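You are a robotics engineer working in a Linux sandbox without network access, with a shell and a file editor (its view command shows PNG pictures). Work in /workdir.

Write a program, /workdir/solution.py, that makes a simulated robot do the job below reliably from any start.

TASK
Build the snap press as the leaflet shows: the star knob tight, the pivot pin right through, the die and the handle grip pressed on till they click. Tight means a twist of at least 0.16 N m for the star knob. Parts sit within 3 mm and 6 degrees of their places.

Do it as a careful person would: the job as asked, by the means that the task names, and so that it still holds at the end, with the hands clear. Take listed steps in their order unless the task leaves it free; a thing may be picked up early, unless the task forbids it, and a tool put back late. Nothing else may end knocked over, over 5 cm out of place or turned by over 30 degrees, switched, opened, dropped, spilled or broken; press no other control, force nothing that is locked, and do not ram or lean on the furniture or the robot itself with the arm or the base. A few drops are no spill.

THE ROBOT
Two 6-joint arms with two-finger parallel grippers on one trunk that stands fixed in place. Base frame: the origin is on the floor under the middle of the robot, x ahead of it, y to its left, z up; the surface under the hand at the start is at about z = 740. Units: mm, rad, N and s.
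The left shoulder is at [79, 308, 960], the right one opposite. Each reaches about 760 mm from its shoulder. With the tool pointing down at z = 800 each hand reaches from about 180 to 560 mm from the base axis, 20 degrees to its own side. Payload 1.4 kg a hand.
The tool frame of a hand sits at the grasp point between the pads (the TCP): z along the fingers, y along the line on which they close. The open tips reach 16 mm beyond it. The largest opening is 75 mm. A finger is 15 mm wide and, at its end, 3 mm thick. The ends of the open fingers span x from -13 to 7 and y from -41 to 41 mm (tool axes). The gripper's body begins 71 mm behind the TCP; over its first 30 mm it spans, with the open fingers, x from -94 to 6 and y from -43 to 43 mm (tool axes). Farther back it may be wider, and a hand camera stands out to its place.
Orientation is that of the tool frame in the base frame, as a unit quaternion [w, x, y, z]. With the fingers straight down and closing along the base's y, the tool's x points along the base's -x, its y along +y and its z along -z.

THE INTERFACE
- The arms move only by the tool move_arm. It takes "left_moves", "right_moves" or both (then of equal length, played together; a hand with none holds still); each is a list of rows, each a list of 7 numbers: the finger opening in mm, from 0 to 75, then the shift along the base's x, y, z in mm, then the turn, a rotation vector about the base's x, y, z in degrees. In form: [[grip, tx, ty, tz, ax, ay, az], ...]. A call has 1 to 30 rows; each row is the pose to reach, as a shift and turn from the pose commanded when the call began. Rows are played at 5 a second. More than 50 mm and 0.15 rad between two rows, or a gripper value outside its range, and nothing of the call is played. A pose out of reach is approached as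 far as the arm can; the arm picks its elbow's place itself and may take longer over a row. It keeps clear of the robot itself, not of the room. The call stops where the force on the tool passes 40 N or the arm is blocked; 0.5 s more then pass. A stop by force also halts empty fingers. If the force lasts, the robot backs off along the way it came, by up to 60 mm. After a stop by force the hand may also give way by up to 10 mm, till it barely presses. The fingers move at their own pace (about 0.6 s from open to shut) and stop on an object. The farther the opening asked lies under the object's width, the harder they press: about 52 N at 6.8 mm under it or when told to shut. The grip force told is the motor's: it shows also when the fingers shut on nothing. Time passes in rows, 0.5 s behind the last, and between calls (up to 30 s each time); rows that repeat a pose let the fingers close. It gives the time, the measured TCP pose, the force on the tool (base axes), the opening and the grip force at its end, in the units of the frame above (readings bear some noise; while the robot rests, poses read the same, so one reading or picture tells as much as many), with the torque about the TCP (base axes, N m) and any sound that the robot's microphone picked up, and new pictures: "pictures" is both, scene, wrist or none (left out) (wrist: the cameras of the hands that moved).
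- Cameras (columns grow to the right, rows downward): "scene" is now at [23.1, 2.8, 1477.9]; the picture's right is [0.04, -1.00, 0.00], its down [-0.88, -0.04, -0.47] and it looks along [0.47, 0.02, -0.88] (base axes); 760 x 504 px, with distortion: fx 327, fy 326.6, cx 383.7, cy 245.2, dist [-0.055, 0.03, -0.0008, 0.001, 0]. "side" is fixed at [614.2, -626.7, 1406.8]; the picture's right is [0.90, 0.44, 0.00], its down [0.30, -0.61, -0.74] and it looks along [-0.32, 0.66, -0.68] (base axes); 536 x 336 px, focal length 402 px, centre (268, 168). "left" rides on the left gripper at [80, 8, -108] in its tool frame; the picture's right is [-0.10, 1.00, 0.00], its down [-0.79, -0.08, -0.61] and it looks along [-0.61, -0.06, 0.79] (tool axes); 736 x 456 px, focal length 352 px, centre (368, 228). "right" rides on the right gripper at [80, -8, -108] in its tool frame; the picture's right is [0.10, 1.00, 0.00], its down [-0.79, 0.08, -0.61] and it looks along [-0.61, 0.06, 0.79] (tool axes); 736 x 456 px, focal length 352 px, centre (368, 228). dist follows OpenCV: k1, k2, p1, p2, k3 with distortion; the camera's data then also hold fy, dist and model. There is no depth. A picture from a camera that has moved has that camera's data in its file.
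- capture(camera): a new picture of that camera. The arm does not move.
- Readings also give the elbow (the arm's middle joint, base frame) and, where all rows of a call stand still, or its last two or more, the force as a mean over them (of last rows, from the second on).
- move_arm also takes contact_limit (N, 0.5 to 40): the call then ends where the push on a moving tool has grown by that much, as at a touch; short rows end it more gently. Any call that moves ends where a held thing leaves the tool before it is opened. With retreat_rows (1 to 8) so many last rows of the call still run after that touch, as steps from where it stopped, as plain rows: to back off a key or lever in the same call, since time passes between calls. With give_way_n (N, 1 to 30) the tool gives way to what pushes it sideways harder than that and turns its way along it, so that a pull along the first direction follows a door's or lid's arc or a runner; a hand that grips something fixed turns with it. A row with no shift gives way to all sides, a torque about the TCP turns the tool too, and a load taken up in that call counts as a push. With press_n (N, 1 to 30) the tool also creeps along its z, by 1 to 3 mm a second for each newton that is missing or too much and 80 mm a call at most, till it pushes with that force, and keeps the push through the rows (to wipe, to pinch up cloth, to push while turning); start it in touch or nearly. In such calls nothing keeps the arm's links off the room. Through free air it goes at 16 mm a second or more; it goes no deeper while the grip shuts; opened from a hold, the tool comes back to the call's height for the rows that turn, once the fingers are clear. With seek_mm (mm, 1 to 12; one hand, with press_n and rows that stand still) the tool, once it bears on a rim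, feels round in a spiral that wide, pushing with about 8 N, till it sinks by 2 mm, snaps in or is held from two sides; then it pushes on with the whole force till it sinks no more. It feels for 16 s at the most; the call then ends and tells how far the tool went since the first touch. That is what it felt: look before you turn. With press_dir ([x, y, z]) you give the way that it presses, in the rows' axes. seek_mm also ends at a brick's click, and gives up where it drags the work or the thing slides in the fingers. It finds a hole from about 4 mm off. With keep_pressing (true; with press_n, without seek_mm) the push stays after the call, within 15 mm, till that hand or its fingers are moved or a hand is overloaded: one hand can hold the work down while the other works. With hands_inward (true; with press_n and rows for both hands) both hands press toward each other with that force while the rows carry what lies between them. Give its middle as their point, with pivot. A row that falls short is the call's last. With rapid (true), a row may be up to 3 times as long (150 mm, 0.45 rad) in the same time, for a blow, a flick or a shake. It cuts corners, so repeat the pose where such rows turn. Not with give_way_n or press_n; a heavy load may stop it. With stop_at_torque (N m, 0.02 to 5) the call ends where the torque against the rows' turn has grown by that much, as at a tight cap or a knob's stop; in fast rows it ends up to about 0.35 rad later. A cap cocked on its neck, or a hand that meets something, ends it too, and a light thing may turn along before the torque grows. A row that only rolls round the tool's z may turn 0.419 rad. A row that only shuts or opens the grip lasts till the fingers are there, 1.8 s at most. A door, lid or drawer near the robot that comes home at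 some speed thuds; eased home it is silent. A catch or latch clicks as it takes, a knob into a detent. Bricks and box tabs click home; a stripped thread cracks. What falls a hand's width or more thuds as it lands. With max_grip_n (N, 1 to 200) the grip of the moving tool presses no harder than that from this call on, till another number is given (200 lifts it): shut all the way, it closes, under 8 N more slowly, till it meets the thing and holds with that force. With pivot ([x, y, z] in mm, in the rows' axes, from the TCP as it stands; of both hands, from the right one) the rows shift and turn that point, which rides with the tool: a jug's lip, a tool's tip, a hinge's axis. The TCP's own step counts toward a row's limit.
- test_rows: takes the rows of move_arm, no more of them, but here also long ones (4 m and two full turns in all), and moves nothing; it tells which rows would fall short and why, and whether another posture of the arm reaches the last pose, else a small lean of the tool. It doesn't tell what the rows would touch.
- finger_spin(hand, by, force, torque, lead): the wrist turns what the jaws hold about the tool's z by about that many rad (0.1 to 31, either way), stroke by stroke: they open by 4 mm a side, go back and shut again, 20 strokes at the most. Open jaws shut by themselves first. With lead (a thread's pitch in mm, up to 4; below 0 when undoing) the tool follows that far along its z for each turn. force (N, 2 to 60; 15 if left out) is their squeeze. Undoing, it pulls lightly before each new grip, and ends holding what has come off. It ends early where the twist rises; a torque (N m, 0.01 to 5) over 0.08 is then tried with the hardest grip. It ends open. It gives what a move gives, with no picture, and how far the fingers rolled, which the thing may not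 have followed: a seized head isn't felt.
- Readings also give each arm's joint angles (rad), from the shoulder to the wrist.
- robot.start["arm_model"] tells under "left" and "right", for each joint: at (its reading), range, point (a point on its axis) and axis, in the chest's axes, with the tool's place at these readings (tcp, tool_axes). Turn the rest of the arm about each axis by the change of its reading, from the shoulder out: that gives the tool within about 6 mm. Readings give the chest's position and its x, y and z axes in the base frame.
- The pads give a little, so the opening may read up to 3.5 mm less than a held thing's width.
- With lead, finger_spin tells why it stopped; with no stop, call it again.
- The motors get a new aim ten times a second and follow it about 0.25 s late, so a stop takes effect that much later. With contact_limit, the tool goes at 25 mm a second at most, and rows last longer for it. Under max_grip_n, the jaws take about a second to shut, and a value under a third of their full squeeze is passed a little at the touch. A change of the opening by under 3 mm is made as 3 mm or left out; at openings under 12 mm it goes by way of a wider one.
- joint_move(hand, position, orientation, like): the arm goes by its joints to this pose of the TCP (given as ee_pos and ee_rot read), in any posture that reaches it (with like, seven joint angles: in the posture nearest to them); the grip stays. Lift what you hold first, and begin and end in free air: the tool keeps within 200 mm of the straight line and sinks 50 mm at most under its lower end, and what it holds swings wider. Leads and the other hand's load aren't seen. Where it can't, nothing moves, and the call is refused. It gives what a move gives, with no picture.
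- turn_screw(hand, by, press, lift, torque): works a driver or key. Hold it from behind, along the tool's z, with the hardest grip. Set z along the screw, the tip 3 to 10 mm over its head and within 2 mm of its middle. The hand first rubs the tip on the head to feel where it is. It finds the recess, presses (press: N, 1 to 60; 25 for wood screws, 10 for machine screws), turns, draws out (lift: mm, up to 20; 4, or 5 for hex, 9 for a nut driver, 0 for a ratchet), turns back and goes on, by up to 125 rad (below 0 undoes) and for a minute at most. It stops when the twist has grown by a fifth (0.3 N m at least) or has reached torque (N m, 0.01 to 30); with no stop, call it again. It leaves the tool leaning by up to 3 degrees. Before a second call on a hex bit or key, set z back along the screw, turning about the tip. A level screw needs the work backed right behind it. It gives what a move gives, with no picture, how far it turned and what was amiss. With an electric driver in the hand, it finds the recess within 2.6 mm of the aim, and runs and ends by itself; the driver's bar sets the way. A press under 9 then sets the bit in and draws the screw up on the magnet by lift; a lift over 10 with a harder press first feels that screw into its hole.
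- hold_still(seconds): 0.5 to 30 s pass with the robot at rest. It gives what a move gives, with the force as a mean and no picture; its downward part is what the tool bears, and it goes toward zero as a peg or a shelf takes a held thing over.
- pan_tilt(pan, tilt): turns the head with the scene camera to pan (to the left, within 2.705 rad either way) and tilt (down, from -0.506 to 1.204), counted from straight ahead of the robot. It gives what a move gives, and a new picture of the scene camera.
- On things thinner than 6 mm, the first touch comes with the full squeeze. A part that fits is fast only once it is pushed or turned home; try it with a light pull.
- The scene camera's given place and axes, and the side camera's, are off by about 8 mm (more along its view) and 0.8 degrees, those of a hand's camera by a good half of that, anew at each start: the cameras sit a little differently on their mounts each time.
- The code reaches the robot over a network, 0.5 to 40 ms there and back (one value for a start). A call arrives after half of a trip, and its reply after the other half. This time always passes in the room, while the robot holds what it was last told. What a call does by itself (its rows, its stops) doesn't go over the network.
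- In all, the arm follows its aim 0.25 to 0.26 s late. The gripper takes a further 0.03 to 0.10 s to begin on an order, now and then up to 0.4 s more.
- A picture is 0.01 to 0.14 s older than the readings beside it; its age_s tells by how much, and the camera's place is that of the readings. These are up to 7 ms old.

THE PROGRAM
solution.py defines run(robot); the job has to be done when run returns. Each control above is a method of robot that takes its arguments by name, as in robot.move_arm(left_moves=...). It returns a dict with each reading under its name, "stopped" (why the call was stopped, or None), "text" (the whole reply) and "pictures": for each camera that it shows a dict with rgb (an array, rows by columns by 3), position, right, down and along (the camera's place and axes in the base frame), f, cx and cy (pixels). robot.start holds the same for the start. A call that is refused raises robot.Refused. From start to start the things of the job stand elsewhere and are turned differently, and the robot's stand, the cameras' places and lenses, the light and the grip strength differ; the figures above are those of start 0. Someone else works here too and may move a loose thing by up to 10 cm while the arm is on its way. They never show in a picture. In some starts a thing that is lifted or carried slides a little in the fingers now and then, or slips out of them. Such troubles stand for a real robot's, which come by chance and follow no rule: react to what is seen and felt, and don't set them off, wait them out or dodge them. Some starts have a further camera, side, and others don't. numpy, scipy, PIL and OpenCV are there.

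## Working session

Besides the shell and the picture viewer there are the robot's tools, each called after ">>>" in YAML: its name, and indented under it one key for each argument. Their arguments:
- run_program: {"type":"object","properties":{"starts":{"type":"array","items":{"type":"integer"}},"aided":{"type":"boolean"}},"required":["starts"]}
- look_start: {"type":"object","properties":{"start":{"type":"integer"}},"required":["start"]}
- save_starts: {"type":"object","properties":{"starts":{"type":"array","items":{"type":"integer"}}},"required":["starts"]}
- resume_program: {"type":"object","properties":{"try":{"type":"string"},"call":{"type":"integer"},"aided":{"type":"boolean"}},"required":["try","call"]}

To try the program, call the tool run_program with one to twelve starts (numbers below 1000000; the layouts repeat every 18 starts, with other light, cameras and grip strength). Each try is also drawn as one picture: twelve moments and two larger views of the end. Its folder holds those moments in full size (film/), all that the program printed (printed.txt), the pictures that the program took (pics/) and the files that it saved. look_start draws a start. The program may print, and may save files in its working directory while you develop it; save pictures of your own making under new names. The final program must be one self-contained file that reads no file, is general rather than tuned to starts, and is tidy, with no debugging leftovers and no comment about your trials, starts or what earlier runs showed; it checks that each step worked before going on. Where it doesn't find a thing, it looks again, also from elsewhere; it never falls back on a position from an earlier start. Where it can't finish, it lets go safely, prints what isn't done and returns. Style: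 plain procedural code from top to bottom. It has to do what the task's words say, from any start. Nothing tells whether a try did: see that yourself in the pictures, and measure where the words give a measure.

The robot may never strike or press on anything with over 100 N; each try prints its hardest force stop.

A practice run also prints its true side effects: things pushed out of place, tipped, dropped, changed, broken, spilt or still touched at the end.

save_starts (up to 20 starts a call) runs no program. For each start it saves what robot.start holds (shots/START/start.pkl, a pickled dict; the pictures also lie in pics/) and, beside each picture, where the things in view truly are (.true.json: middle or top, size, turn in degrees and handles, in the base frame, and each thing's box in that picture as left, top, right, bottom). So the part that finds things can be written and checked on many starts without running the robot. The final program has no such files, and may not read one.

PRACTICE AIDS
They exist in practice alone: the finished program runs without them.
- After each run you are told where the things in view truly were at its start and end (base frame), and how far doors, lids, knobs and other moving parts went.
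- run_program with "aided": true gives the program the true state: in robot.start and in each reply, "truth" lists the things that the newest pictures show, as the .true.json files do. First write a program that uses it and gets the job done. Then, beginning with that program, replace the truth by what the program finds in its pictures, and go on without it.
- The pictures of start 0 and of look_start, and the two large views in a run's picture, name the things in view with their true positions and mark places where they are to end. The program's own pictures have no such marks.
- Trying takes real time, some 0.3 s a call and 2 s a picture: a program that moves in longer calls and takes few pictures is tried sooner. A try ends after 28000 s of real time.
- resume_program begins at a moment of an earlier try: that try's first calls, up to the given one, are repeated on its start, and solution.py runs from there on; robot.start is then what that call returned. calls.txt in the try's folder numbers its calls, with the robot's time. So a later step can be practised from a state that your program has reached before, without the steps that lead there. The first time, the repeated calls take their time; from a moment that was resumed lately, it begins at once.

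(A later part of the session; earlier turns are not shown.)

```bash
cd /workdir && cat src/a_poses.py src/b_shapes.py src/d_arm.py src/e_plan.py
```

```text
"""Builds the snap press with two arms and their hand cameras.

Order of work: find the press, calibrate each arm against it, survey the table,
then fit die, head, knob, spring, ram, lever, pin and grip, checking each one.
Poses are 4 x 4 matrices in mm. The work frame belongs to the press: its origin
lies on the board under the base, z points up and y from the column to the anvil.
"""
import functools
import math

import cv2
import numpy as np
from scipy.sparse.csgraph import dijkstra
from scipy.spatial import ConvexHull
from scipy.spatial.transform import Rotation

DEG = math.pi / 180
UP = np.array([0., 0., 1.])
rng = np.random.default_rng(0)
state = {}


# ------------------------------------------------------------------ poses

def pose(R=None, p=(0, 0, 0)):
    T = np.eye(4)
    if R is not None:
        T[:3, :3] = R
    T[:3, 3] = p
    return T


def shift(x, y, z):
    return pose(None, (x, y, z))


def spin(axis, angle):
    """Turns about x, y or z (axis 0, 1 or 2), one for each angle given."""
    angle = np.asarray(angle, float)
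    T = np.tile(np.eye(4), angle.shape + (1, 1))
    i, j = (axis + 1) % 3, (axis + 2) % 3
    T[..., i, i] = T[..., j, j] = np.cos(angle)
    T[..., j, i] = np.sin(angle)
    T[..., i, j] = -np.sin(angle)
    return T


def rx(degrees):
    return spin(0, np.radians(degrees))


def ry(degrees):
    return spin(1, np.radians(degrees))


def rz(degrees):
    return spin(2, np.radians(degrees))


def rotation(vector):
    return cv2.Rodrigues(np.asarray(vector, float).reshape(3))[0]


def rotvec(R):
    return Rotation.from_matrix(R).as_rotvec()


def inv(T):
    out = np.zeros_like(T)
    out[..., :3, :3] = np.swapaxes(T[..., :3, :3], -1, -2)
    out[..., :3, 3] = -(out[..., :3, :3] @ T[..., :3, 3:])[..., 0]
    out[..., 3, 3] = 1
    return out


def apply(T, X):
    return np.asarray(X, float) @ T[:3, :3].T + T[:3, 3]


def placed(poses, points):
    """Points carried by each of several poses."""
    return points @ np.swapaxes(poses[..., :3, :3], -1, -2) + poses[..., None, :3, 3]


def step(d):
    """The pose of a six-vector: a shift and a rotation vector."""
    return pose(rotation(d[3:]), d[:3])


def gap(A, B):
    """The six-vector that leads from pose A to pose B, in A's axes."""
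    D = inv(A) @ B
    return np.r_[D[:3, 3], rotvec(D[:3, :3])]


def adjoint(T):
    """Carries a small step made in frame T over to the frame in which T is given."""
    A = np.zeros((6, 6))
    A[:3, :3] = A[3:, 3:] = T[:3, :3]
    A[:3, 3:] = np.cross(T[:3, 3], T[:3, :3].T).T
    return A


def spread(mm, degrees):
    """A pose covariance from standard deviations, one or three of each kind."""
    return np.diag(np.r_[np.broadcast_to(mm, 3), np.radians(np.broadcast_to(degrees, 3))] ** 2)


def norm(v):
    return np.linalg.norm(v, axis=-1)


def unit(v):
    v = np.asarray(v, float)
    return v / np.maximum(norm(v), 1e-9)[..., None]


def angle_between(a, b):
    return np.degrees(np.arccos(np.clip(np.sum(unit(a) * unit(b), -1), -1, 1)))


def swing(a, b):
    """The shortest turn that takes direction a to direction b."""
    return pose(rotation(unit(np.cross(a, b)) * angle_between(a, b) * DEG))


def about(point, turn):
    """A turn made about a point."""
    return pose(None, point) @ turn @ pose(None, -np.asarray(point, float))


def ramp(x, low, high):
    return np.clip((x - low) / (high - low), 0, 1)


def grid(*axes):
    """Every combination of the given values, as one flat array for each axis."""
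    return [a.ravel() for a in np.meshgrid(*axes, indexing='ij')]


# ------------------------------------------------------------------ shapes of the things

PAINTS = ['any', 'green', 'steel', 'brass', 'black', 'red', 'board', 'wood', 'hole', 'finger', 'paper', 'coil', 'none']
SMOOTH, CREASE, DRAWN = range(3)


def ring(r, z, x=0, y=0, n=24):
    a = np.arange(n) * 2 * np.pi / n
    r = r * (1 + (1 - math.cos(math.pi / n)) * 2 / 3)
    return np.c_[x + r * np.cos(a), y + r * np.sin(a), np.full(n, float(z))]


def lathe(profile, x=0, y=0):
    return np.vstack([ring(r, z, x, y) for r, z in profile])


def oblong(x0, x1, y0, y1, z, r=0):
    corners = np.array([[x1 - r, y1 - r], [x0 + r, y1 - r], [x0 + r, y0 + r], [x1 - r, y0 + r]], float)
    a = np.radians(np.arange(4)[:, None] * 90 + ([0, 30, 60, 90] if r else [0]))
    xy = (corners[:, None] + r * np.stack([np.cos(a), np.sin(a)], -1)).reshape(-1, 2)
    return np.c_[xy, np.full(len(xy), float(z))]


def slab(x0, x1, y0, y1, z0, z1, r=0, top=0, foot=0):
    """A block with upright edges of radius r, and rounded at its top and foot."""
    def layer(inset, z):
        return oblong(x0 + inset, x1 - inset, y0 + inset, y1 - inset, z, max(r - inset, .2) if r else 0)
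    low = [layer(foot, z0), layer(.3 * foot, z0 + .3 * foot), layer(0, z0 + foot)] if foot else [layer(0, z0)]
    high = [layer(0, z1 - top), layer(.3 * top, z1 - .3 * top), layer(top, z1)] if top else [layer(0, z1)]
    return np.vstack(low + high)


def solid(points, paint, creases=False):
    """A convex body; only its outline is looked for unless its creases show, too."""
    return dict(V=np.asarray(points, float), paint=paint, creases=creases)


def loop(points, normal, paint):
    """A closed line drawn on a face, with the given paint inside it."""
    return dict(V=np.asarray(points, float), paint=paint, normal=np.asarray(normal, float))


def loop_edges(item):
    P, normal = item['V'], item['normal']
    ends = np.c_[np.arange(len(P)), np.roll(np.arange(len(P)), -1)]
    outward = unit(np.cross(P[ends[:, 1]] - P, normal))
    outward *= np.sign(np.sum(outward * (P - P.mean(0))))
    return ends, np.stack([np.tile(normal, (len(P), 1)), outward], 1), np.full(len(P), DRAWN)


def hull_edges(hull, creases):
    normals = hull.equations[:, :3]
    face, corner = np.nonzero(hull.neighbors > np.arange(len(normals))[:, None])
    pair = np.stack([normals[face], normals[hull.neighbors[face, corner]]], 1)
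    cosine = np.sum(pair[:, 0] * pair[:, 1], 1)
    ends = np.c_[hull.simplices[face, (corner + 1) % 3], hull.simplices[face, (corner + 2) % 3]]
    real = cosine < .99995
    return ends[real], pair[real], np.where((cosine[real] < .8) & creases, CREASE, SMOOTH)


def body(hull, paint):
    """What is needed of a convex solid for hiding and for bumping: planes and a rounded box."""
    P = hull.points[hull.vertices]
    middle, half = (P.max(0) + P.min(0)) / 2, np.ptp(P, axis=0) / 2
    orders = np.array([[0, 1, 2], [1, 2, 0], [2, 0, 1]])
    corners = (half[orders[:, :2]].sum(1) - np.abs(P - middle)[:, orders[:, :2]].sum(2).max(0)) / (2 - math.sqrt(2))
    order = orders[corners.argmax()]
    return dict(V=P, planes=np.unique(hull.equations.round(4), axis=0), paint=paint, middle=middle, order=order,
                radius=norm(P - middle).max(), half=half[order], corner=min(corners.max(), *half[order[:2]]))


def build(*items):
    """A model: the edges of solids and loops, the solids themselves, and points all over them."""
    edges, solids, skin, first = [], [], [], 0
    for item in items:
        paint = PAINTS.index(item['paint'])
        if 'normal' in item:
            (ends, normals, kind), owner = loop_edges(item), -1
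        else:
            hull = ConvexHull(item['V'])
            (ends, normals, kind), owner = hull_edges(hull, item['creases']), len(solids)
            solids.append(body(hull, paint))
            skin += [item['V'][ends[:, 0]] * t + item['V'][ends[:, 1]] * (1 - t) for t in np.linspace(0, 1, 12)]
        edges.append((item['V'], ends + first, normals, kind, np.full(len(ends), owner), np.full(len(ends), paint)))
        first += len(item['V'])
    model = dict(zip(('V', 'ends', 'normals', 'kind', 'owner', 'paint'), map(np.concatenate, zip(*edges))))
    skin = np.vstack(skin)
    model['skin'] = skin[np.unique((skin / 11).round(), axis=0, return_index=True)[1]]
    model['solids'] = solids
    model['middle'] = (model['V'].max(0) + model['V'].min(0)) / 2
    return model


ACROSS = ry(90) @ rz(90)      # takes x, y, z to y, z, x
LENGTHWISE = rx(-90)          # takes z to y
BOARD = (-190, 90, -330, 330)
TABLE_Z = -9


def base_items():
    post = np.vstack([oblong(-w, w, -60 - w, w - 60, z) for w, z in ((11, 85), (11, 110), (9.15, 113.2))])
    return [solid(slab(-42, 42, -100, 105, 0, 16.2, 13.7, 3.8, 3.2), 'green'),
            solid(slab(-19, 19, -79, -41, 12, 85, 3.8, 3.6), 'green'),
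            solid(post, 'steel', True),
            solid(lathe([(3.9, 113.2), (3.9, 128.5), (2.6, 130)], 0, -60), 'steel'),
            solid(lathe([(17, 16.2), (17, 29.3)], 0, 40), 'steel', True),
            loop(ring(5.9, 29.3, 0, 40), UP, 'hole'),
            loop(apply(ACROSS, oblong(-75.2, -44.8, 45.3, 64, -19)), (-1, 0, 0), 'any')]


def board_items():
    """The board that the press stands on, with its holders and cradles."""
    rim = oblong(*BOARD, 0)
    rim = np.vstack([np.linspace(rim[k], rim[(k + 1) % 4], 12, endpoint=False) for k in range(4)])
    blocks = [(13.4, 46.6, 183.4, 216.6, 0, 30), (-144.6, -115.4, 255.4, 284.6, 0, 16), (-64.6, -35.4, 185, 255, 0, 12),
              (-65.5, -44.5, -285, -245, 0, 14), (-61.5, -48.5, -295, -235, 0, 8),
              (-141.8, -118.2, -287.3, -272.7, 0, 16), (-158.5, -147.5, -284, -276, 0, 10.5)]
    return [loop(rim, UP, 'board'), *[solid(slab(*size), 'wood') for size in blocks],
            loop(oblong(21.2, 38.8, 191.2, 208.8, 30), UP, 'hole'),
            loop(oblong(-136.8, -123.2, 263.2, 276.8, 16), UP, 'hole')]


def head_model():
    items = [solid(slab(-19, 19, -22, 120, 0, 30, 6.4, 1.2), 'green'),
             solid(slab(-7.7, 7.7, 48, 76, 28, 61), 'green', True),
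             solid(lathe([(10.4, 30), (10.4, 34)], 0, 100), 'steel'),
             loop(ring(8.4, 34, 0, 100), UP, 'hole'),
             loop(ring(8.4, 0, 0, 100), -UP, 'hole'),
             loop(oblong(-11.4, 11.4, -11.4, 11.4, 30), UP, 'hole'),
             loop(oblong(-11.4, 11.4, -11.4, 11.4, 0), -UP, 'hole')]
    for s in (-1, 1):
        items += [solid(slab(*sorted((6.75 * s, 15 * s)), 48, 76, 28, 87, 1.5, 1.2), 'green'),
                  loop(apply(ACROSS, ring(4.1, 15 * s, 62, 73)), (s, 0, 0), 'hole'),
                  loop(apply(ACROSS, ring(4.1, 6.75 * s, 62, 73)), (-s, 0, 0), 'hole')]
    return build(*items)


def knob_model():
    a = np.radians((np.arange(6)[:, None] * 60 + [-7, 7]).ravel())
    lobes = [np.c_[r * np.cos(a), r * np.sin(a), np.full(12, z)] for r, z in ((16, 6), (17, 8), (17, 20), (15.6, 23))]
    return build(solid(np.vstack(lobes), 'black'), solid(lathe([(13.2, 0), (13.2, 6)]), 'steel'),
                 loop(ring(7, 23), UP, 'any'), loop(ring(4, 23), UP, 'hole'), loop(ring(4, 0), -UP, 'hole'))


def lever_model():
    return build(
        solid(apply(ACROSS, slab(-13.6, 58.5, -12, 12, -5.7, 5.7, 4)), 'black'),
        solid(apply(LENGTHWISE, lathe([(5.4, 58.5), (5.4, 70.6)])), 'steel'),
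        solid(apply(LENGTHWISE, lathe([(9, 70.6), (9, 75.6)])), 'steel'),
        solid(apply(LENGTHWISE, lathe([(5.45, 75.6), (5.45, 116.4), (3.7, 120.4)])), 'steel'),
        *[loop(apply(ACROSS, ring(4.15, 5.7 * s)), (s, 0, 0), 'any') for s in (-1, 1)])


def turned_model(paint, *profiles, loops=()):
    return build(*[solid(lathe(profile), paint) for profile in profiles], *loops)


# A finger in sections: z, front and back x, and outer and inner y beyond the pad's face.
FINGER = np.array([[13.8, 5, -5.5, 2.3, 0], [5, 4.4, -14, 4.8, 0], [-6, 4, -24, 6.6, 0], [-20, 5, -36, 10.5, 1],
                   [-38, 5, -55, 18.2, 2.7], [-52, 4, -90, 25, 3]])


@functools.lru_cache(None)
def fingers(opening):
    items = [solid(slab(-94, 4, -70, 70, -110, -62), 'none')]
    for s in (-1, 1):
        cuts = [[[front, inner, z], [front, outer, z], [back, inner + min(3, .8 * outer), z], [back, inner, z]]
                for z, front, back, outer, inner in FINGER]
        cuts = (np.array(cuts) + [0, opening / 2, 0]) * [1, s, 1]
        items += [solid(np.vstack(cuts[k:k + 2]), 'finger') for k in range(len(cuts) - 1)]
    return build(*items)


# Each part goes on along its own -z.
MODELS = {
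    'base': build(*base_items()),
    'press': build(*base_items(), *board_items()),
    'leaflet': build(solid(slab(1, 170, -210, 210, 0, 304), 'none'),
                     loop(apply(ACROSS, oblong(-210, 210, 0, 304, 0)), (-1, 0, 0), 'paper')),
    'die': turned_model('brass', [(2.8, 0), (5.6, 4.4), (5.6, 11)], [(11, 11), (11, 23), (10, 24)]),
    'head': head_model(),
    'knob': knob_model(),
    'spring': turned_model('coil', [(13, 0), (14, 1.2), (14, 18.8), (13, 20)]),
    'ram': turned_model('steel', [(5.8, 0), (8.1, 4.5), (8.1, 80)], [(14.5, 80), (14.5, 89), (13.5, 90)]),
    'lever': lever_model(),
    'pin': turned_model('brass', [(1.8, 0), (3.7, 3.5), (3.7, 36.5)], [(7.5, 36.5), (7.5, 49.2), (6.7, 50)]),
    'grip': turned_model('red', [(11.2, 0), (12.1, 1), (12.1, 5), (11.5, 11)],
                         [(11.5, 11), (12.1, 50), (12.1, 65), (11.7, 86), (10.9, 93.5), (7.6, 99.6)],
                         loops=[loop(ring(6.8, 0), -UP, 'hole')]),
}
# Where the weight of each part acts, and its mass in kg.
LOADS = {'die': (0, 0, 15, .04), 'head': (0, 53, 24, .42), 'knob': (0, 0, 12, .03), 'spring': (0, 0, 10, .02),
         'ram': (0, 0, 52, .15), 'lever': (0, 40, 0, .17), 'pin': (0, 0, 33, .03), 'grip': (0, 0, 52, .03)}
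NO_LOAD = np.zeros(4)

# A part's main paint, whether it is round about its z, how it can rest, and where its cradle holds it.
PARTS = {
    'head': dict(paint='green', round=False, rests=[ry(0), ry(90), ry(-90)]),
    'grip': dict(paint='red', round=True, rests=[ry(90), ry(0)], cradle=shift(-50, 170, 17) @ LENGTHWISE),
    'lever': dict(paint='black', round=False, rests=[rx(2.5) @ ry(90), rx(2.5) @ ry(-90), ry(0)], cradle=shift(-55, -290.5, 20)),
    'pin': dict(paint='brass', round=True, rests=[ry(83.5), ry(180)], cradle=shift(-110, -280, 17.5) @ ry(-90)),
    'die': dict(paint='brass', round=True, rests=[ry(0), ry(56), ry(90), ry(180)]),
    'ram': dict(paint='steel', round=True, rests=[ry(0), ry(85.2), ry(180)]),
    'spring': dict(paint='coil', round=True, rests=[ry(0), ry(90)]),
    'knob': dict(paint='black', round=True, rests=[ry(0), rz(30), ry(90), ry(90) @ rz(30), ry(180)]),
}


# ------------------------------------------------------------------ the arms' geometry

SIDE = {'left': 1, 'right': -1}
OTHER = {'left': 'right', 'right': 'left'}
DOWN = ry(180)
LINKS = [(2, shift(0, 0, 0)), (1, shift(20, 0, 0)), (1, shift(0, 0, 264)),
         (1, shift(245, 0, 60)), (0, shift(0, 0, -74)), (2, shift(0, 0, 0))]
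UPPER, FORE, CROOK = 264, math.hypot(245, 60), math.atan2(245, 60)
FLANGE = shift(-44, 0, -166.3) @ DOWN
LOW = np.array([-2.5, -1.536, -1.536, -3.107, -1.536, -2.059])
HIGH = np.array([2.5, 2.059, 1.483, -.035, 1.536, 2.059])
MIDDLE = np.array([0, .3, .1, -.6, 0, 0])
MASSES = [(1, (0, 0, 132), 1.2), (2, (122, 0, 30), .9), (3, (0, 0, 0), .4), (4, (0, 0, 0), .35),
          (6, (-44, 0, -90), .7)]

# What is calibrated for each arm, and how far off each figure may be at first.
FOOT, TOOL, OFFSET, SCALE, SAG, SLACK = (slice(k, k + 6) for k in range(0, 36, 6))
DOUBT = np.r_[[20] * 3, [.02] * 3, [6] * 3, [.015] * 3, [.045] * 6, [.008] * 6,
              [1e-5, .002, .004, .005, .005, 1e-5], [.0015] * 6]
USUAL = np.zeros(36)
USUAL[SAG] = 0, .001, .004, .005, .005, 0


def chain(q):
    """Frames of the six links and the tool, seen from the arm's foot."""
    q = np.asarray(q, float)
    T, frames = np.eye(4), []
    for k, (axis, link) in enumerate(LINKS):
        T = T @ link @ spin(axis, q[..., k])
        frames.append(T)
    return np.stack(frames + [T @ FLANGE], -3)


def unchain(T):
    """Joint angles for tool poses seen from the arm's foot, and their room to the limits."""
    wrist = (T @ inv(FLANGE))[..., :3, 3]
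    yaw = np.arctan2(wrist[..., 1], wrist[..., 0])
    M = spin(2, -yaw) @ T @ DOWN
    pitch = np.arctan2(M[..., 0, 2], M[..., 2, 2])
    x = np.hypot(wrist[..., 0], wrist[..., 1]) + 74 * np.sin(pitch) - 20
    z = wrist[..., 2] + 74 * np.cos(pitch)
    span = np.hypot(x, z)
    bend = np.arccos(np.clip((span ** 2 - UPPER ** 2 - FORE ** 2) / (2 * UPPER * FORE), -1, 1))
    shoulder = np.arctan2(x, z) - np.arctan2(FORE * np.sin(bend), UPPER + FORE * np.cos(bend))
    elbow = bend - CROOK
    q = np.stack([yaw, shoulder, elbow, pitch - shoulder - elbow,
                  -np.arcsin(np.clip(M[..., 1, 2], -1, 1)), np.arctan2(M[..., 1, 0], M[..., 1, 1])], -1)
    return q, np.minimum(joint_room(q), (UPPER + FORE - span) / 100)


def joint_room(q):
    return np.minimum(q - LOW, HIGH - q).min(-1)


def screws(frames):
    """How the tool shifts and turns for each joint's turn: six columns in the frames' axes."""
    axes = np.array([frames[k, :3, axis] for k, (axis, _) in enumerate(LINKS)])
    return np.c_[np.cross(axes, frames[6, :3, 3] - frames[:6, :3, 3]), axes].T


def weight_torques(q, load):
    """The torques in N m with which the arm's weight, and a load (its place in the tool and its mass), pull on the joints."""
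    frames = chain(q)
    axes = screws(frames)[3:].T
    torque = np.zeros(6)
    for link, centre, mass in MASSES + [(6, load[:3], load[3])]:
        lever = apply(frames[link], centre) - frames[:6, :3, 3]
        torque += (np.arange(6) <= link) * np.sum(np.cross(lever, -UP * mass * .00981) * axes, 1)
    return torque


def error_terms(q, way, load):
    """What each joint's offset, scale, sag and slack are multiplied by."""
    return np.array([np.ones(6), q - MIDDLE, weight_torques(q, load), way])


def joint_error(arm, q, way=np.zeros(6), load=NO_LOAD):
    """How far the joints truly stand from their readings q."""
    return np.sum(arm['model'][OFFSET.start:].reshape(4, 6) * error_terms(q, way, load), 0)


def foot(arm):
    return state['site'] @ arm['foot'] @ step(arm['model'][FOOT])


def frames_at(arm, q):
    """Link and tool frames in the work frame, for true joint angles."""
    frames = foot(arm) @ chain(q)
    frames[..., 6, :, :] = frames[..., 6, :, :] @ step(arm['model'][TOOL])
    return frames


def tool_at(arm, q):
    return frames_at(arm, q)[..., 6, :, :]


def joints_for(arm, T):
    """True joint angles for tool poses in the work frame, and their room to the limits."""
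    q, room = unchain(inv(foot(arm)) @ T @ inv(step(arm['model'][TOOL])))
    read = q - arm['model'][OFFSET]
    span = np.sqrt(UPPER ** 2 + FORE ** 2 + 2 * UPPER * FORE * np.cos(read[..., 2] + CROOK))
    return q, np.minimum(np.minimum(room, joint_room(read)), (UPPER + FORE - span) / 100)


def read_joints(reply, hand):
    """A hand's joint readings in the convention of chain(), sharpened by its position reading."""
    s, r = SIDE[hand], reply[hand + '_joint angles']
    q = np.array([-s * r[0], r[1], r[3] - math.pi / 2, r[4] - math.pi / 2, s * (r[5] - math.pi / 2), s * r[6]])
    frames = shift(60, 300 * s, 960) @ chain(q)
    J = screws(frames)[:3]
    miss = reply[hand + '_ee_pos'] - frames[6, :3, 3]
    return q + J.T @ np.linalg.solve(J @ J.T + np.eye(3) * 300 ** 2, miss)


# ------------------------------------------------------------------ keeping clear

def block(x0, x1, y0, y1, z0, z1):
    return build(solid(slab(x0, x1, y0, y1, z0, z1), 'none'))


def finger_balls():
    """Balls that fill the finger on the +y side, for a closed hand."""
    balls = []
    for z in (13.2, 8, 2, -5, -13, -23, -35, -48, -70):
        front, back, outer = (np.interp(-z, -FINGER[:, 0], FINGER[:, k]) for k in (1, 2, 3))
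        r = max(outer / 2, 1.6)
        count = min(4, int((front - back) / 7) + 2)
        balls += [(x, r, z, r) for x in np.linspace(back + r, front + 1 - r, count)]
    return np.array(balls)


FINGER_BALLS = finger_balls()
HAND_BALLS = np.array([(x, y, -80, 17) for x in (-81, -56, -31, -7) for y in (-34, -11, 11, 34)]
                      + [(-44, 0, z, 34) for z in (-110, -135, -160)] + [(-85, 0, -105, 22)]
                      + [(x, 0, -128, 11) for x in (0, 20, 40, 60)] + [(87, 0, -118, 26)], float)
LINK_BALLS = {3: [(0, 0, 0, 46), (0, 0, -74, 40), (62, 0, -70, 44)],
              2: [(x, 0, 60, 46) for x in (0, 60, 120, 180)],
              1: [(0, 0, z, 50) for z in (264, 210, 140, 70, 0)]}
STAND = block(-300, 100, -300, 300, -130, -65)
POLE = block(-90, 30, -50, 50, 890, 1600)
FAR = 40.


def balls_at(arm, q, opening, held=None):
    """Centres and radii of the balls that stand for an arm, for rows of joint angles (and of openings)."""
    frames = frames_at(arm, np.atleast_2d(q))
    groups = [(6, FINGER_BALLS), (6, FINGER_BALLS * [1, -1, 1, 1]), (6, HAND_BALLS)]
    if held:
        skin = apply(held['T'], MODELS[held['name']]['skin'])
        groups.append((6, np.c_[skin, np.zeros(len(skin))]))
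    groups += [(link, np.array(balls, float)) for link, balls in LINK_BALLS.items()]
    centres = [placed(frames[:, link], balls[:, :3]) for link, balls in groups]
    apart = frames[:, None, 6, :3, 1] * np.reshape(opening, (-1, 1, 1)) / 2
    centres[:2] = centres[0] + apart, centres[1] - apart
    return np.concatenate(centres, 1), np.concatenate([balls[:, 3] for _, balls in groups])


def distance_to(world, points, radii=0.):
    """How far balls are from the nearest solid of the world, up to FAR."""
    flat, radii = points.reshape(-1, 3), np.broadcast_to(radii, points.shape[:-1]).ravel()
    best, reach = np.full(len(flat), FAR), radii + FAR
    for model, T in world:
        corners = apply(T, model['V'])
        low, high = corners.min(0), corners.max(0)
        near = np.nonzero(flat[:, 2] < high[2] + reach)[0]
        for k in (1, 0):
            near = near[np.abs(flat[near, k] - (low[k] + high[k]) / 2) < (high[k] - low[k]) / 2 + reach[near]]
        local = apply(inv(T), flat[near])
        for solid_ in model['solids']:
            corner = solid_['corner']
            x, y, z = (np.abs(local - solid_['middle'])[:, solid_['order']] - solid_['half'] + [corner, corner, 0]).T
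            side = np.hypot(np.maximum(x, 0), np.maximum(y, 0)) + np.minimum(np.maximum(x, y), 0) - corner
            away = np.hypot(np.maximum(side, 0), np.maximum(z, 0)) + np.minimum(np.maximum(side, z), 0)
            best[near] = np.minimum(best[near], away - radii[near])
    return best.reshape(points.shape[:-1])


def surroundings(*without):
    """Everything that an arm must not touch, as models with their poses."""
    things = [(MODELS[name], T) for name, T in state['things'].items() if name not in without]
    robot = [(STAND, foot(arm)) for arm in state['arms'].values()] + [(POLE, state['site'])]
    return things + robot + list(state['fixtures'].values())


def clearance(arm, q, world, opening=None, held=None, alone=False, beside=None):
    """The least gap between an arm and the world, itself and (unless alone) the other arm."""
    centres, radii = balls_at(arm, q, arm['opening'] if opening is None else opening, held)
    least = distance_to(world, centres[:, :-3], radii[:-3]).min(1)
    hand = np.nonzero(radii > 10)[0][:-sum(map(len, LINK_BALLS.values()))]
    pairs = [(hand, centres[:, -3:], radii[-3:] - 15)]
    if not alone:
        other = partner_of(arm)
        theirs, sizes = balls_at(other, other['q'] if beside is None else beside, other['width'])
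        near = (sizes > 4) & (norm(theirs[0, :, None] - centres[:, -11]).min(1) < 400)
        pairs.append((np.nonzero(radii > 4)[0], theirs[:, near], sizes[near] + 15))
    for mine, theirs, sizes in pairs:
        if len(sizes):
            a = centres[:, mine]
            square = np.sum(a * a, -1)[..., None] + np.sum(theirs ** 2, -1)[:, None] - 2 * a @ np.swapaxes(theirs, 1, 2)
            least = np.minimum(least, (np.sqrt(np.maximum(square, 0)) - radii[mine, None] - sizes).min((1, 2)))
    return least


LEVERAGE = np.array([600, 600, 450, 260, 190, 130])


def travel(a, b):
    """About how far any point of an arm goes between two sets of joint angles."""
    return norm((a - b) * LEVERAGE)


def find_path(arm, goal, world, margin):
    """Joint angles that lead clear of everything from where the arm is to goal, or None."""
    def gaps(q):
        return clearance(arm, q, world, held=arm['held'])
    ends = np.array([arm['q'], goal])
    end_gaps = gaps(ends)

    def free(a, b):
        q = np.linspace(a, b, int(travel(a, b) / 12) + 2)
        wanted = np.min([g - 1.5 + .12 * travel(q, e) for e, g in zip(ends, end_gaps)], 0)
        return np.all(gaps(q) >= np.minimum(wanted, margin))
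    if free(*ends):
        return list(ends)
    nodes = [ends]
    for T in tool_at(arm, ends):
        inward = unit((foot(arm)[:3, 3] - T[:3, 3]) * [1, 1, 0])
        q, room = joints_for(arm, np.array([pose(None, UP * up + inward * back) @ T for up, back in
                                            zip(*grid([30, 70, 120, 180, 240], [0, 40, 100]))]))
        nodes.append(q[room > .02])
    nodes.append(np.linspace(*ends, 7)[rng.integers(0, 7, 90)] + rng.normal(0, .3, (90, 6)) - [0, .25, 0, 0, 0, 0])
    nodes.append(np.linspace(*ends, 3)[rng.integers(0, 3, 20)] * [1, 0, 0, 0, 0, 1] + [0, -.1, -.1, -.3, 0, 0])
    extra = np.vstack(nodes[1:])
    extra = extra[joint_room(extra - arm['model'][OFFSET]) > .03]
    nodes = np.vstack([ends, extra[gaps(extra) > margin]])
    length = travel(nodes[:, None], nodes) + 60
    tried = set()
    for _ in range(150):
        cost, before = dijkstra(length, indices=0, return_predecessors=True)
        if cost[1] > 1e5:
            break
        route = [1]
        while route[0]:
            route.insert(0, before[route[0]])
        for a, b in zip(route, route[1:]):
            if (a, b) not in tried and not free(nodes[a], nodes[b]):
                length[a, b] = length[b, a] = 1e6
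                break
            tried.add((a, b))
        else:
            return list(nodes[route])
    return None
```

```bash
cd /workdir && cat src/f_move.py src/g_calib.py
```

```text
# ------------------------------------------------------------------ moving

STIFFNESS = np.array([80, 80, 80, 10, 10, 10.])


class Setback(Exception):
    """Something did not go as planned; the step may be tried again."""


def partner_of(arm):
    return state['arms'][OTHER[arm['hand']]]


def take_readings(reply):
    """Notes where both arms are after a call, and whether something has clicked."""
    state['clicked'] |= any(line.startswith('heard') and ('snap' in line or 'click' in line)
                            for line in reply.get('text', '').splitlines())
    for hand, arm in state['arms'].items():
        read = read_joints(reply, hand)
        arm['way'] = np.clip(arm['way'] + (read - arm.get('read', read)) / .004, -1, 1)
        arm['read'], arm['width'] = read, float(reply[hand + '_grip_width'])
        arm['force'] = state['site'][:3, :3] @ reply[hand + '_contact_force']
        arm['moment'] = state['site'][:3, :3] @ reply[hand + '_moment']
        place_arm(arm)


def place_arm(arm):
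    arm['q'] = arm['read'] + joint_error(arm, arm['read'], arm['way'], arm['load'])
    arm['T'] = tool_at(arm, arm['q'])
    if arm['held']:
        state['things'][arm['held']['name']] = arm['T'] @ arm['held']['T']


def droop(arm, q):
    """How far the soft joints give under the weight of what the hand holds."""
    return (weight_torques(q, arm['load']) - weight_torques(q, NO_LOAD)) / STIFFNESS


def aim_for(arm, q):
    """What the joints have to be told, to stand truly at q."""
    return q - joint_error(arm, q - arm['model'][OFFSET], load=arm['load']) - droop(arm, q)


def rows_for(arm, aims, opening):
    start = arm['foot'] @ chain(arm['aim'])[6]
    return [np.r_[opening, T[:3, 3] - start[:3, 3], np.degrees(rotvec(T[:3, :3] @ start[:3, :3].T))].tolist()
            for T in arm['foot'] @ chain(aims)[:, 6]]


def play(arm, aims, other_aim=None, **options):
    """Commands joint readings, one after the other, while the other arm may go to an aim of its own."""
    other = partner_of(arm)
    for first in range(0, len(aims), 30):
        parts = [(arm, np.array(aims[first:first + 30]))]
        if other_aim is not None:
            parts.append((other, np.linspace(other['aim'], other_aim, len(parts[0][1]) + 1)[1:]))
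        moves = {each['hand'] + '_moves': rows_for(each, part, each['opening']) for each, part in parts}
        reply = state['robot'].move_arm(**moves, **options)
        take_readings(reply)
        fell_short = reply['stopped'] or 'out of reach' in reply['text']
        for each, part in parts:
            each['aim'] = each['read'] if fell_short else part[-1]
        trace(arm, moves, reply)  #DBG
        if arm['held'] and arm['width'] < arm['held']['width'] - 6:
            name = arm['held']['name']
            arm.update(held=None, load=NO_LOAD)
            lose(name)
            raise Setback('the %s has slipped from the fingers' % name)
        if fell_short:
            break
    return reply


def rows_between(a, b, pace):
    """Joint angles from a to b, near enough to each other for one row each."""
    T = chain(np.linspace(a, b, 21))[:, 6]
    moved = norm(np.diff(T[:, :3, 3], axis=0)).max() * 20
    turned = norm(rotvec(T[1:, :3, :3] @ np.swapaxes(T[:-1, :3, :3], 1, 2))).max() * 20
    return list(np.linspace(a, b, int(max(moved / pace, turned / min(.135, pace / 150))) + 2)[1:])


def move_to(arm, q, margin=15, **options):
    """Takes an arm through free air to the true joint angles q."""
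    world = surroundings(arm['held'] and arm['held']['name'])
    path = find_path(arm, q, world, margin) or find_path(arm, q, world, margin / 2)
    if path is None:
        raise Setback('no free way for the %s arm' % arm['hand'])
    corners, aims = [arm['aim']] + [aim_for(arm, q) for q in path[1:]], []
    for a, b in zip(corners, corners[1:]):
        rows = rows_between(a, b, 30 if arm['held'] else 42)
        aims += [(a + rows[0]) / 2] + rows[:-1] + [(b + ([a] + rows)[-2]) / 2, b]
    reply = play(arm, aims + aims[-1:], **options)
    if reply['stopped']:
        raise Setback('the %s arm was stopped: %s' % (arm['hand'], reply['stopped']))
    return reply


def commanded(arm):
    """The pose that the tool has been told to take."""
    q = arm['q']
    for _ in range(3):
        q = q + arm['aim'] - aim_for(arm, q)
    return tool_at(arm, q)


def follow(arm, poses, **options):
    """Commands the tool through poses, one row each."""
    q, room = joints_for(arm, np.array(poses))
    if room.min() < -.02:
        raise Setback('the %s arm does not reach far enough' % arm['hand'])
    return play(arm, [aim_for(arm, angles) for angles in q], **options)


def glide(arm, T, pace=10, **options):
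    """Commands the tool along a straight line to pose T."""
    start = commanded(arm)
    way = gap(start, T)
    rows = int(max(norm(way[:3]) / pace, norm(way[3:]) / .1)) + 1
    return follow(arm, [start @ step(way * k / rows) for k in range(1, rows + 1)], **options)


def settle(arm, T, within=1.):
    """Makes up for what the soft joints leave between the tool and pose T."""
    for _ in range(5):
        miss = gap(arm['T'], T)
        if norm(miss[:3]) < within and norm(miss[3:]) < within * .01 or norm(gap(T, commanded(arm))[:3]) > 25:
            break
        glide(arm, commanded(arm) @ step(.8 * miss))


def approach(arm, T, within):
    """Takes the tool straight to pose T, and makes sure that nothing has held it up."""
    if norm(gap(arm['T'], T)[:3]) > 4:
        glide(arm, commanded(arm) @ inv(arm['T']) @ T)
    settle(arm, T, within)
    if norm(gap(arm['T'], T)[:3]) > 6:
        raise Setback('something is in the way of the %s hand' % arm['hand'])


def set_opening(arm, opening, **options):
    arm['opening'] = float(opening)
    return play(arm, [arm['aim']] * 2, **options)


def park(arm):
    q = np.array([.75 * SIDE[arm['hand']], -.2, .25, -.25, 0, 0])
    if travel(arm['q'], q) > 60:
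        move_to(arm, q)


def pushing(arm, T, force, point):
    """What the joints have to be told, to push with a force at a point while the tool stands at pose T."""
    q = joints_for(arm, T)[0]
    frames = frames_at(arm, q)
    wrench = np.r_[force, np.cross(point - frames[6, :3, 3], force)] / 1000
    return aim_for(arm, q) + screws(frames).T @ wrench / STIFFNESS


def bear(arm, poses, force, point, **options):
    """Commands the tool through poses while it pushes with a force at a point."""
    aims = [arm['aim']]
    for T in poses:
        aims += rows_between(aims[-1], pushing(arm, T, force, point), 20)
    return play(arm, aims[1:], **options)


# ------------------------------------------------------------------ calibrating the arms on the press

POSTURE_SLACK = spread(.4, .1)
RIGID = spread(.05, .02)


def nominal_mount(hand):
    s = SIDE[hand]
    along, right = unit([-.61, -.06 * s, .79]), np.array([-.0985 * s, .995, 0])
    right = unit(right - along * (along @ right))
    return pose(np.array([right, np.cross(along, right), along]).T, (80, 8 * s, -108))


def new_view(rgb, f, centre, **more):
    return dict(rgb=rgb, image=rgb.astype(np.float32), f=float(f), centre=np.array(centre, float) - .5, **more)


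def arms_as_balls(*hands):
    return [balls_at(arm, arm['q'], arm['opening']) for arm in map(state['arms'].get, hands)]


def take_view(arm):
    """A picture of a hand's camera, with all that is needed to tell where it was taken."""
    picture, other = state['robot'].capture(camera=arm['hand'])['pictures'][arm['hand']], partner_of(arm)
    return new_view(picture['rgb'], picture['f'], (picture['cx'], picture['cy']), hand=arm['hand'],
                    read=arm['read'], way=arm['way'], load=arm['load'], width=min(arm['width'], 75),
                    arms=arms_as_balls(other['hand']), partner=(round(other['width']), other['T']))


def camera_of(view):
    """A view's camera pose by its arm's calibration, and how that pose depends on the calibration."""
    arm = state['arms'][view['hand']]
    terms = error_terms(view['read'], view['way'], view['load'])
    frames = chain(view['read'] + np.sum(arm['model'][OFFSET.start:].reshape(4, 6) * terms, 0))
    eye = step(arm['model'][TOOL]) @ arm['mount']
    to_tool = adjoint(inv(eye)) @ adjoint(pose(frames[6, :3, :3].T))
    by_joint = to_tool @ screws(frames)
    J = np.hstack([adjoint(inv(frames[6] @ eye)), adjoint(inv(arm['mount']))] + [by_joint * row for row in terms])
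    return foot(arm) @ frames[6] @ eye, J


def camera_doubt(view):
    J = camera_of(view)[1]
    return J @ state['arms'][view['hand']]['doubt'] @ J.T + POSTURE_SLACK


def fingers_in(view, camera):
    """The hand's own fingers as a thing that stands in its picture."""
    return fingers(round(view['width'])), camera @ inv(state['arms'][view['hand']]['mount'])


def world_shot(view, *without, slack=POSTURE_SLACK * 2, camera=None):
    """A view made ready for fitting a thing in the work frame."""
    others = [(MODELS[name], T) for name, T in state['things'].items() if name not in without]
    if 'hand' not in view:
        return shot(view, view['camera'], spread(2, .25), others)
    camera = camera_of(view)[0] if camera is None else camera
    width, T = view['partner']
    return shot(view, camera, slack, others + [fingers_in(view, camera), (fingers(width), T)])


def find_mount(arm, views):
    """Finds where the camera sits on the hand from the fingers in its pictures."""
    nominal = nominal_mount(arm['hand'])
    carry = adjoint(nominal)
    doubt = carry @ spread(5, .4) @ carry.T
    shots = [shot(view, nominal, RIGID) for view in views]
    tries = [fit(fingers(75), shift(0, y, z), doubt, shots[:2], WIDE, np.eye(4)) for y in (-5, 0, 5) for z in (-5, 0, 5)]
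    found = fit(fingers(75), max(tries, key=lambda t: t['score'])['T'], doubt, shots, NEAR, np.eye(4))
    note('mount', arm['hand'], found['score'], gap(nominal, inv(found['T']) @ nominal))  #DBG
    arm['mount'] = inv(found['T']) @ nominal


def sight_press(view):
    """Measures a view's camera pose on the press, and notes it for the calibration if it is sound."""
    picture, doubt = world_shot(view, 'press', slack=RIGID), camera_doubt(view)
    camera = inv(picture['look'])
    unsure = math.sqrt(np.trace(doubt[3:5, 3:5]) + np.trace(doubt[:2, :2]) / 250 ** 2)
    starts = [np.eye(4)]
    if unsure > .025:
        turns = grid(*[np.arange(-3, 4) * .055] * 2)
        starts = [camera @ step([0, 0, 0, a, b, 0]) @ picture['look']
                  for a, b in zip(*turns) if math.hypot(a, b) < 2.5 * unsure]
    doubt = adjoint(camera) @ doubt @ adjoint(camera).T * 2
    rounds = WIDE if unsure > .008 else NEAR
    tries = [fit(MODELS['press'], T, doubt, [picture], rounds[:2], np.eye(4)) for T in starts]
    found = fit(MODELS['press'], max(tries, key=merit)['T'], doubt, [picture], FINE, np.eye(4))
    note('sight', view['hand'], round(unsure / DEG, 2), round(found['score'], 2), found['count'])  #DBG
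    if found['score'] < .4 or found['count'] < (150 if unsure > .025 else 40):
        return False
    seen = found['each'][0]
    carry = adjoint(inv(seen['T']))
    H, g = carry.T @ seen['H'] @ carry, -carry.T @ seen['g']
    share = np.linalg.inv(np.eye(6) + H @ POSTURE_SLACK)
    view['sighting'] = inv(picture['look'] @ found['T']), share @ H, share @ g
    return True


def merit(found):
    return found['score'] * found['count'] ** .25


def calibrate(arm):
    """Fits an arm's errors to all its sightings of the press; those that disagree count less."""
    for turn in range(4):
        H = np.diag(DOUBT ** -2.)
        g = H @ (USUAL - arm['model'])
        for view in arm['sightings']:
            (camera, J), (seen, A, b) = camera_of(view), view['sighting']
            b = b - A @ gap(seen, camera)
            view['misfit'] = b @ np.linalg.solve(A + np.linalg.inv(spread(50, 10)), b)
            weight = 1 / (1 + view['misfit'] / 25) if turn else 1
            H, g = H + weight * J.T @ A @ J, g + weight * J.T @ b
        arm['doubt'] = np.linalg.inv(H)
        arm['model'] = arm['model'] + arm['doubt'] @ g
    place_arm(arm)


def learn_from(view):
    """Improves the arm's calibration with a new view, if the press shows in it."""
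    if sight_press(view):
        arm = state['arms'][view['hand']]
        arm['sightings'].append({key: view[key] for key in ('hand', 'read', 'way', 'load', 'sighting')})
        calibrate(arm)
    return view
```

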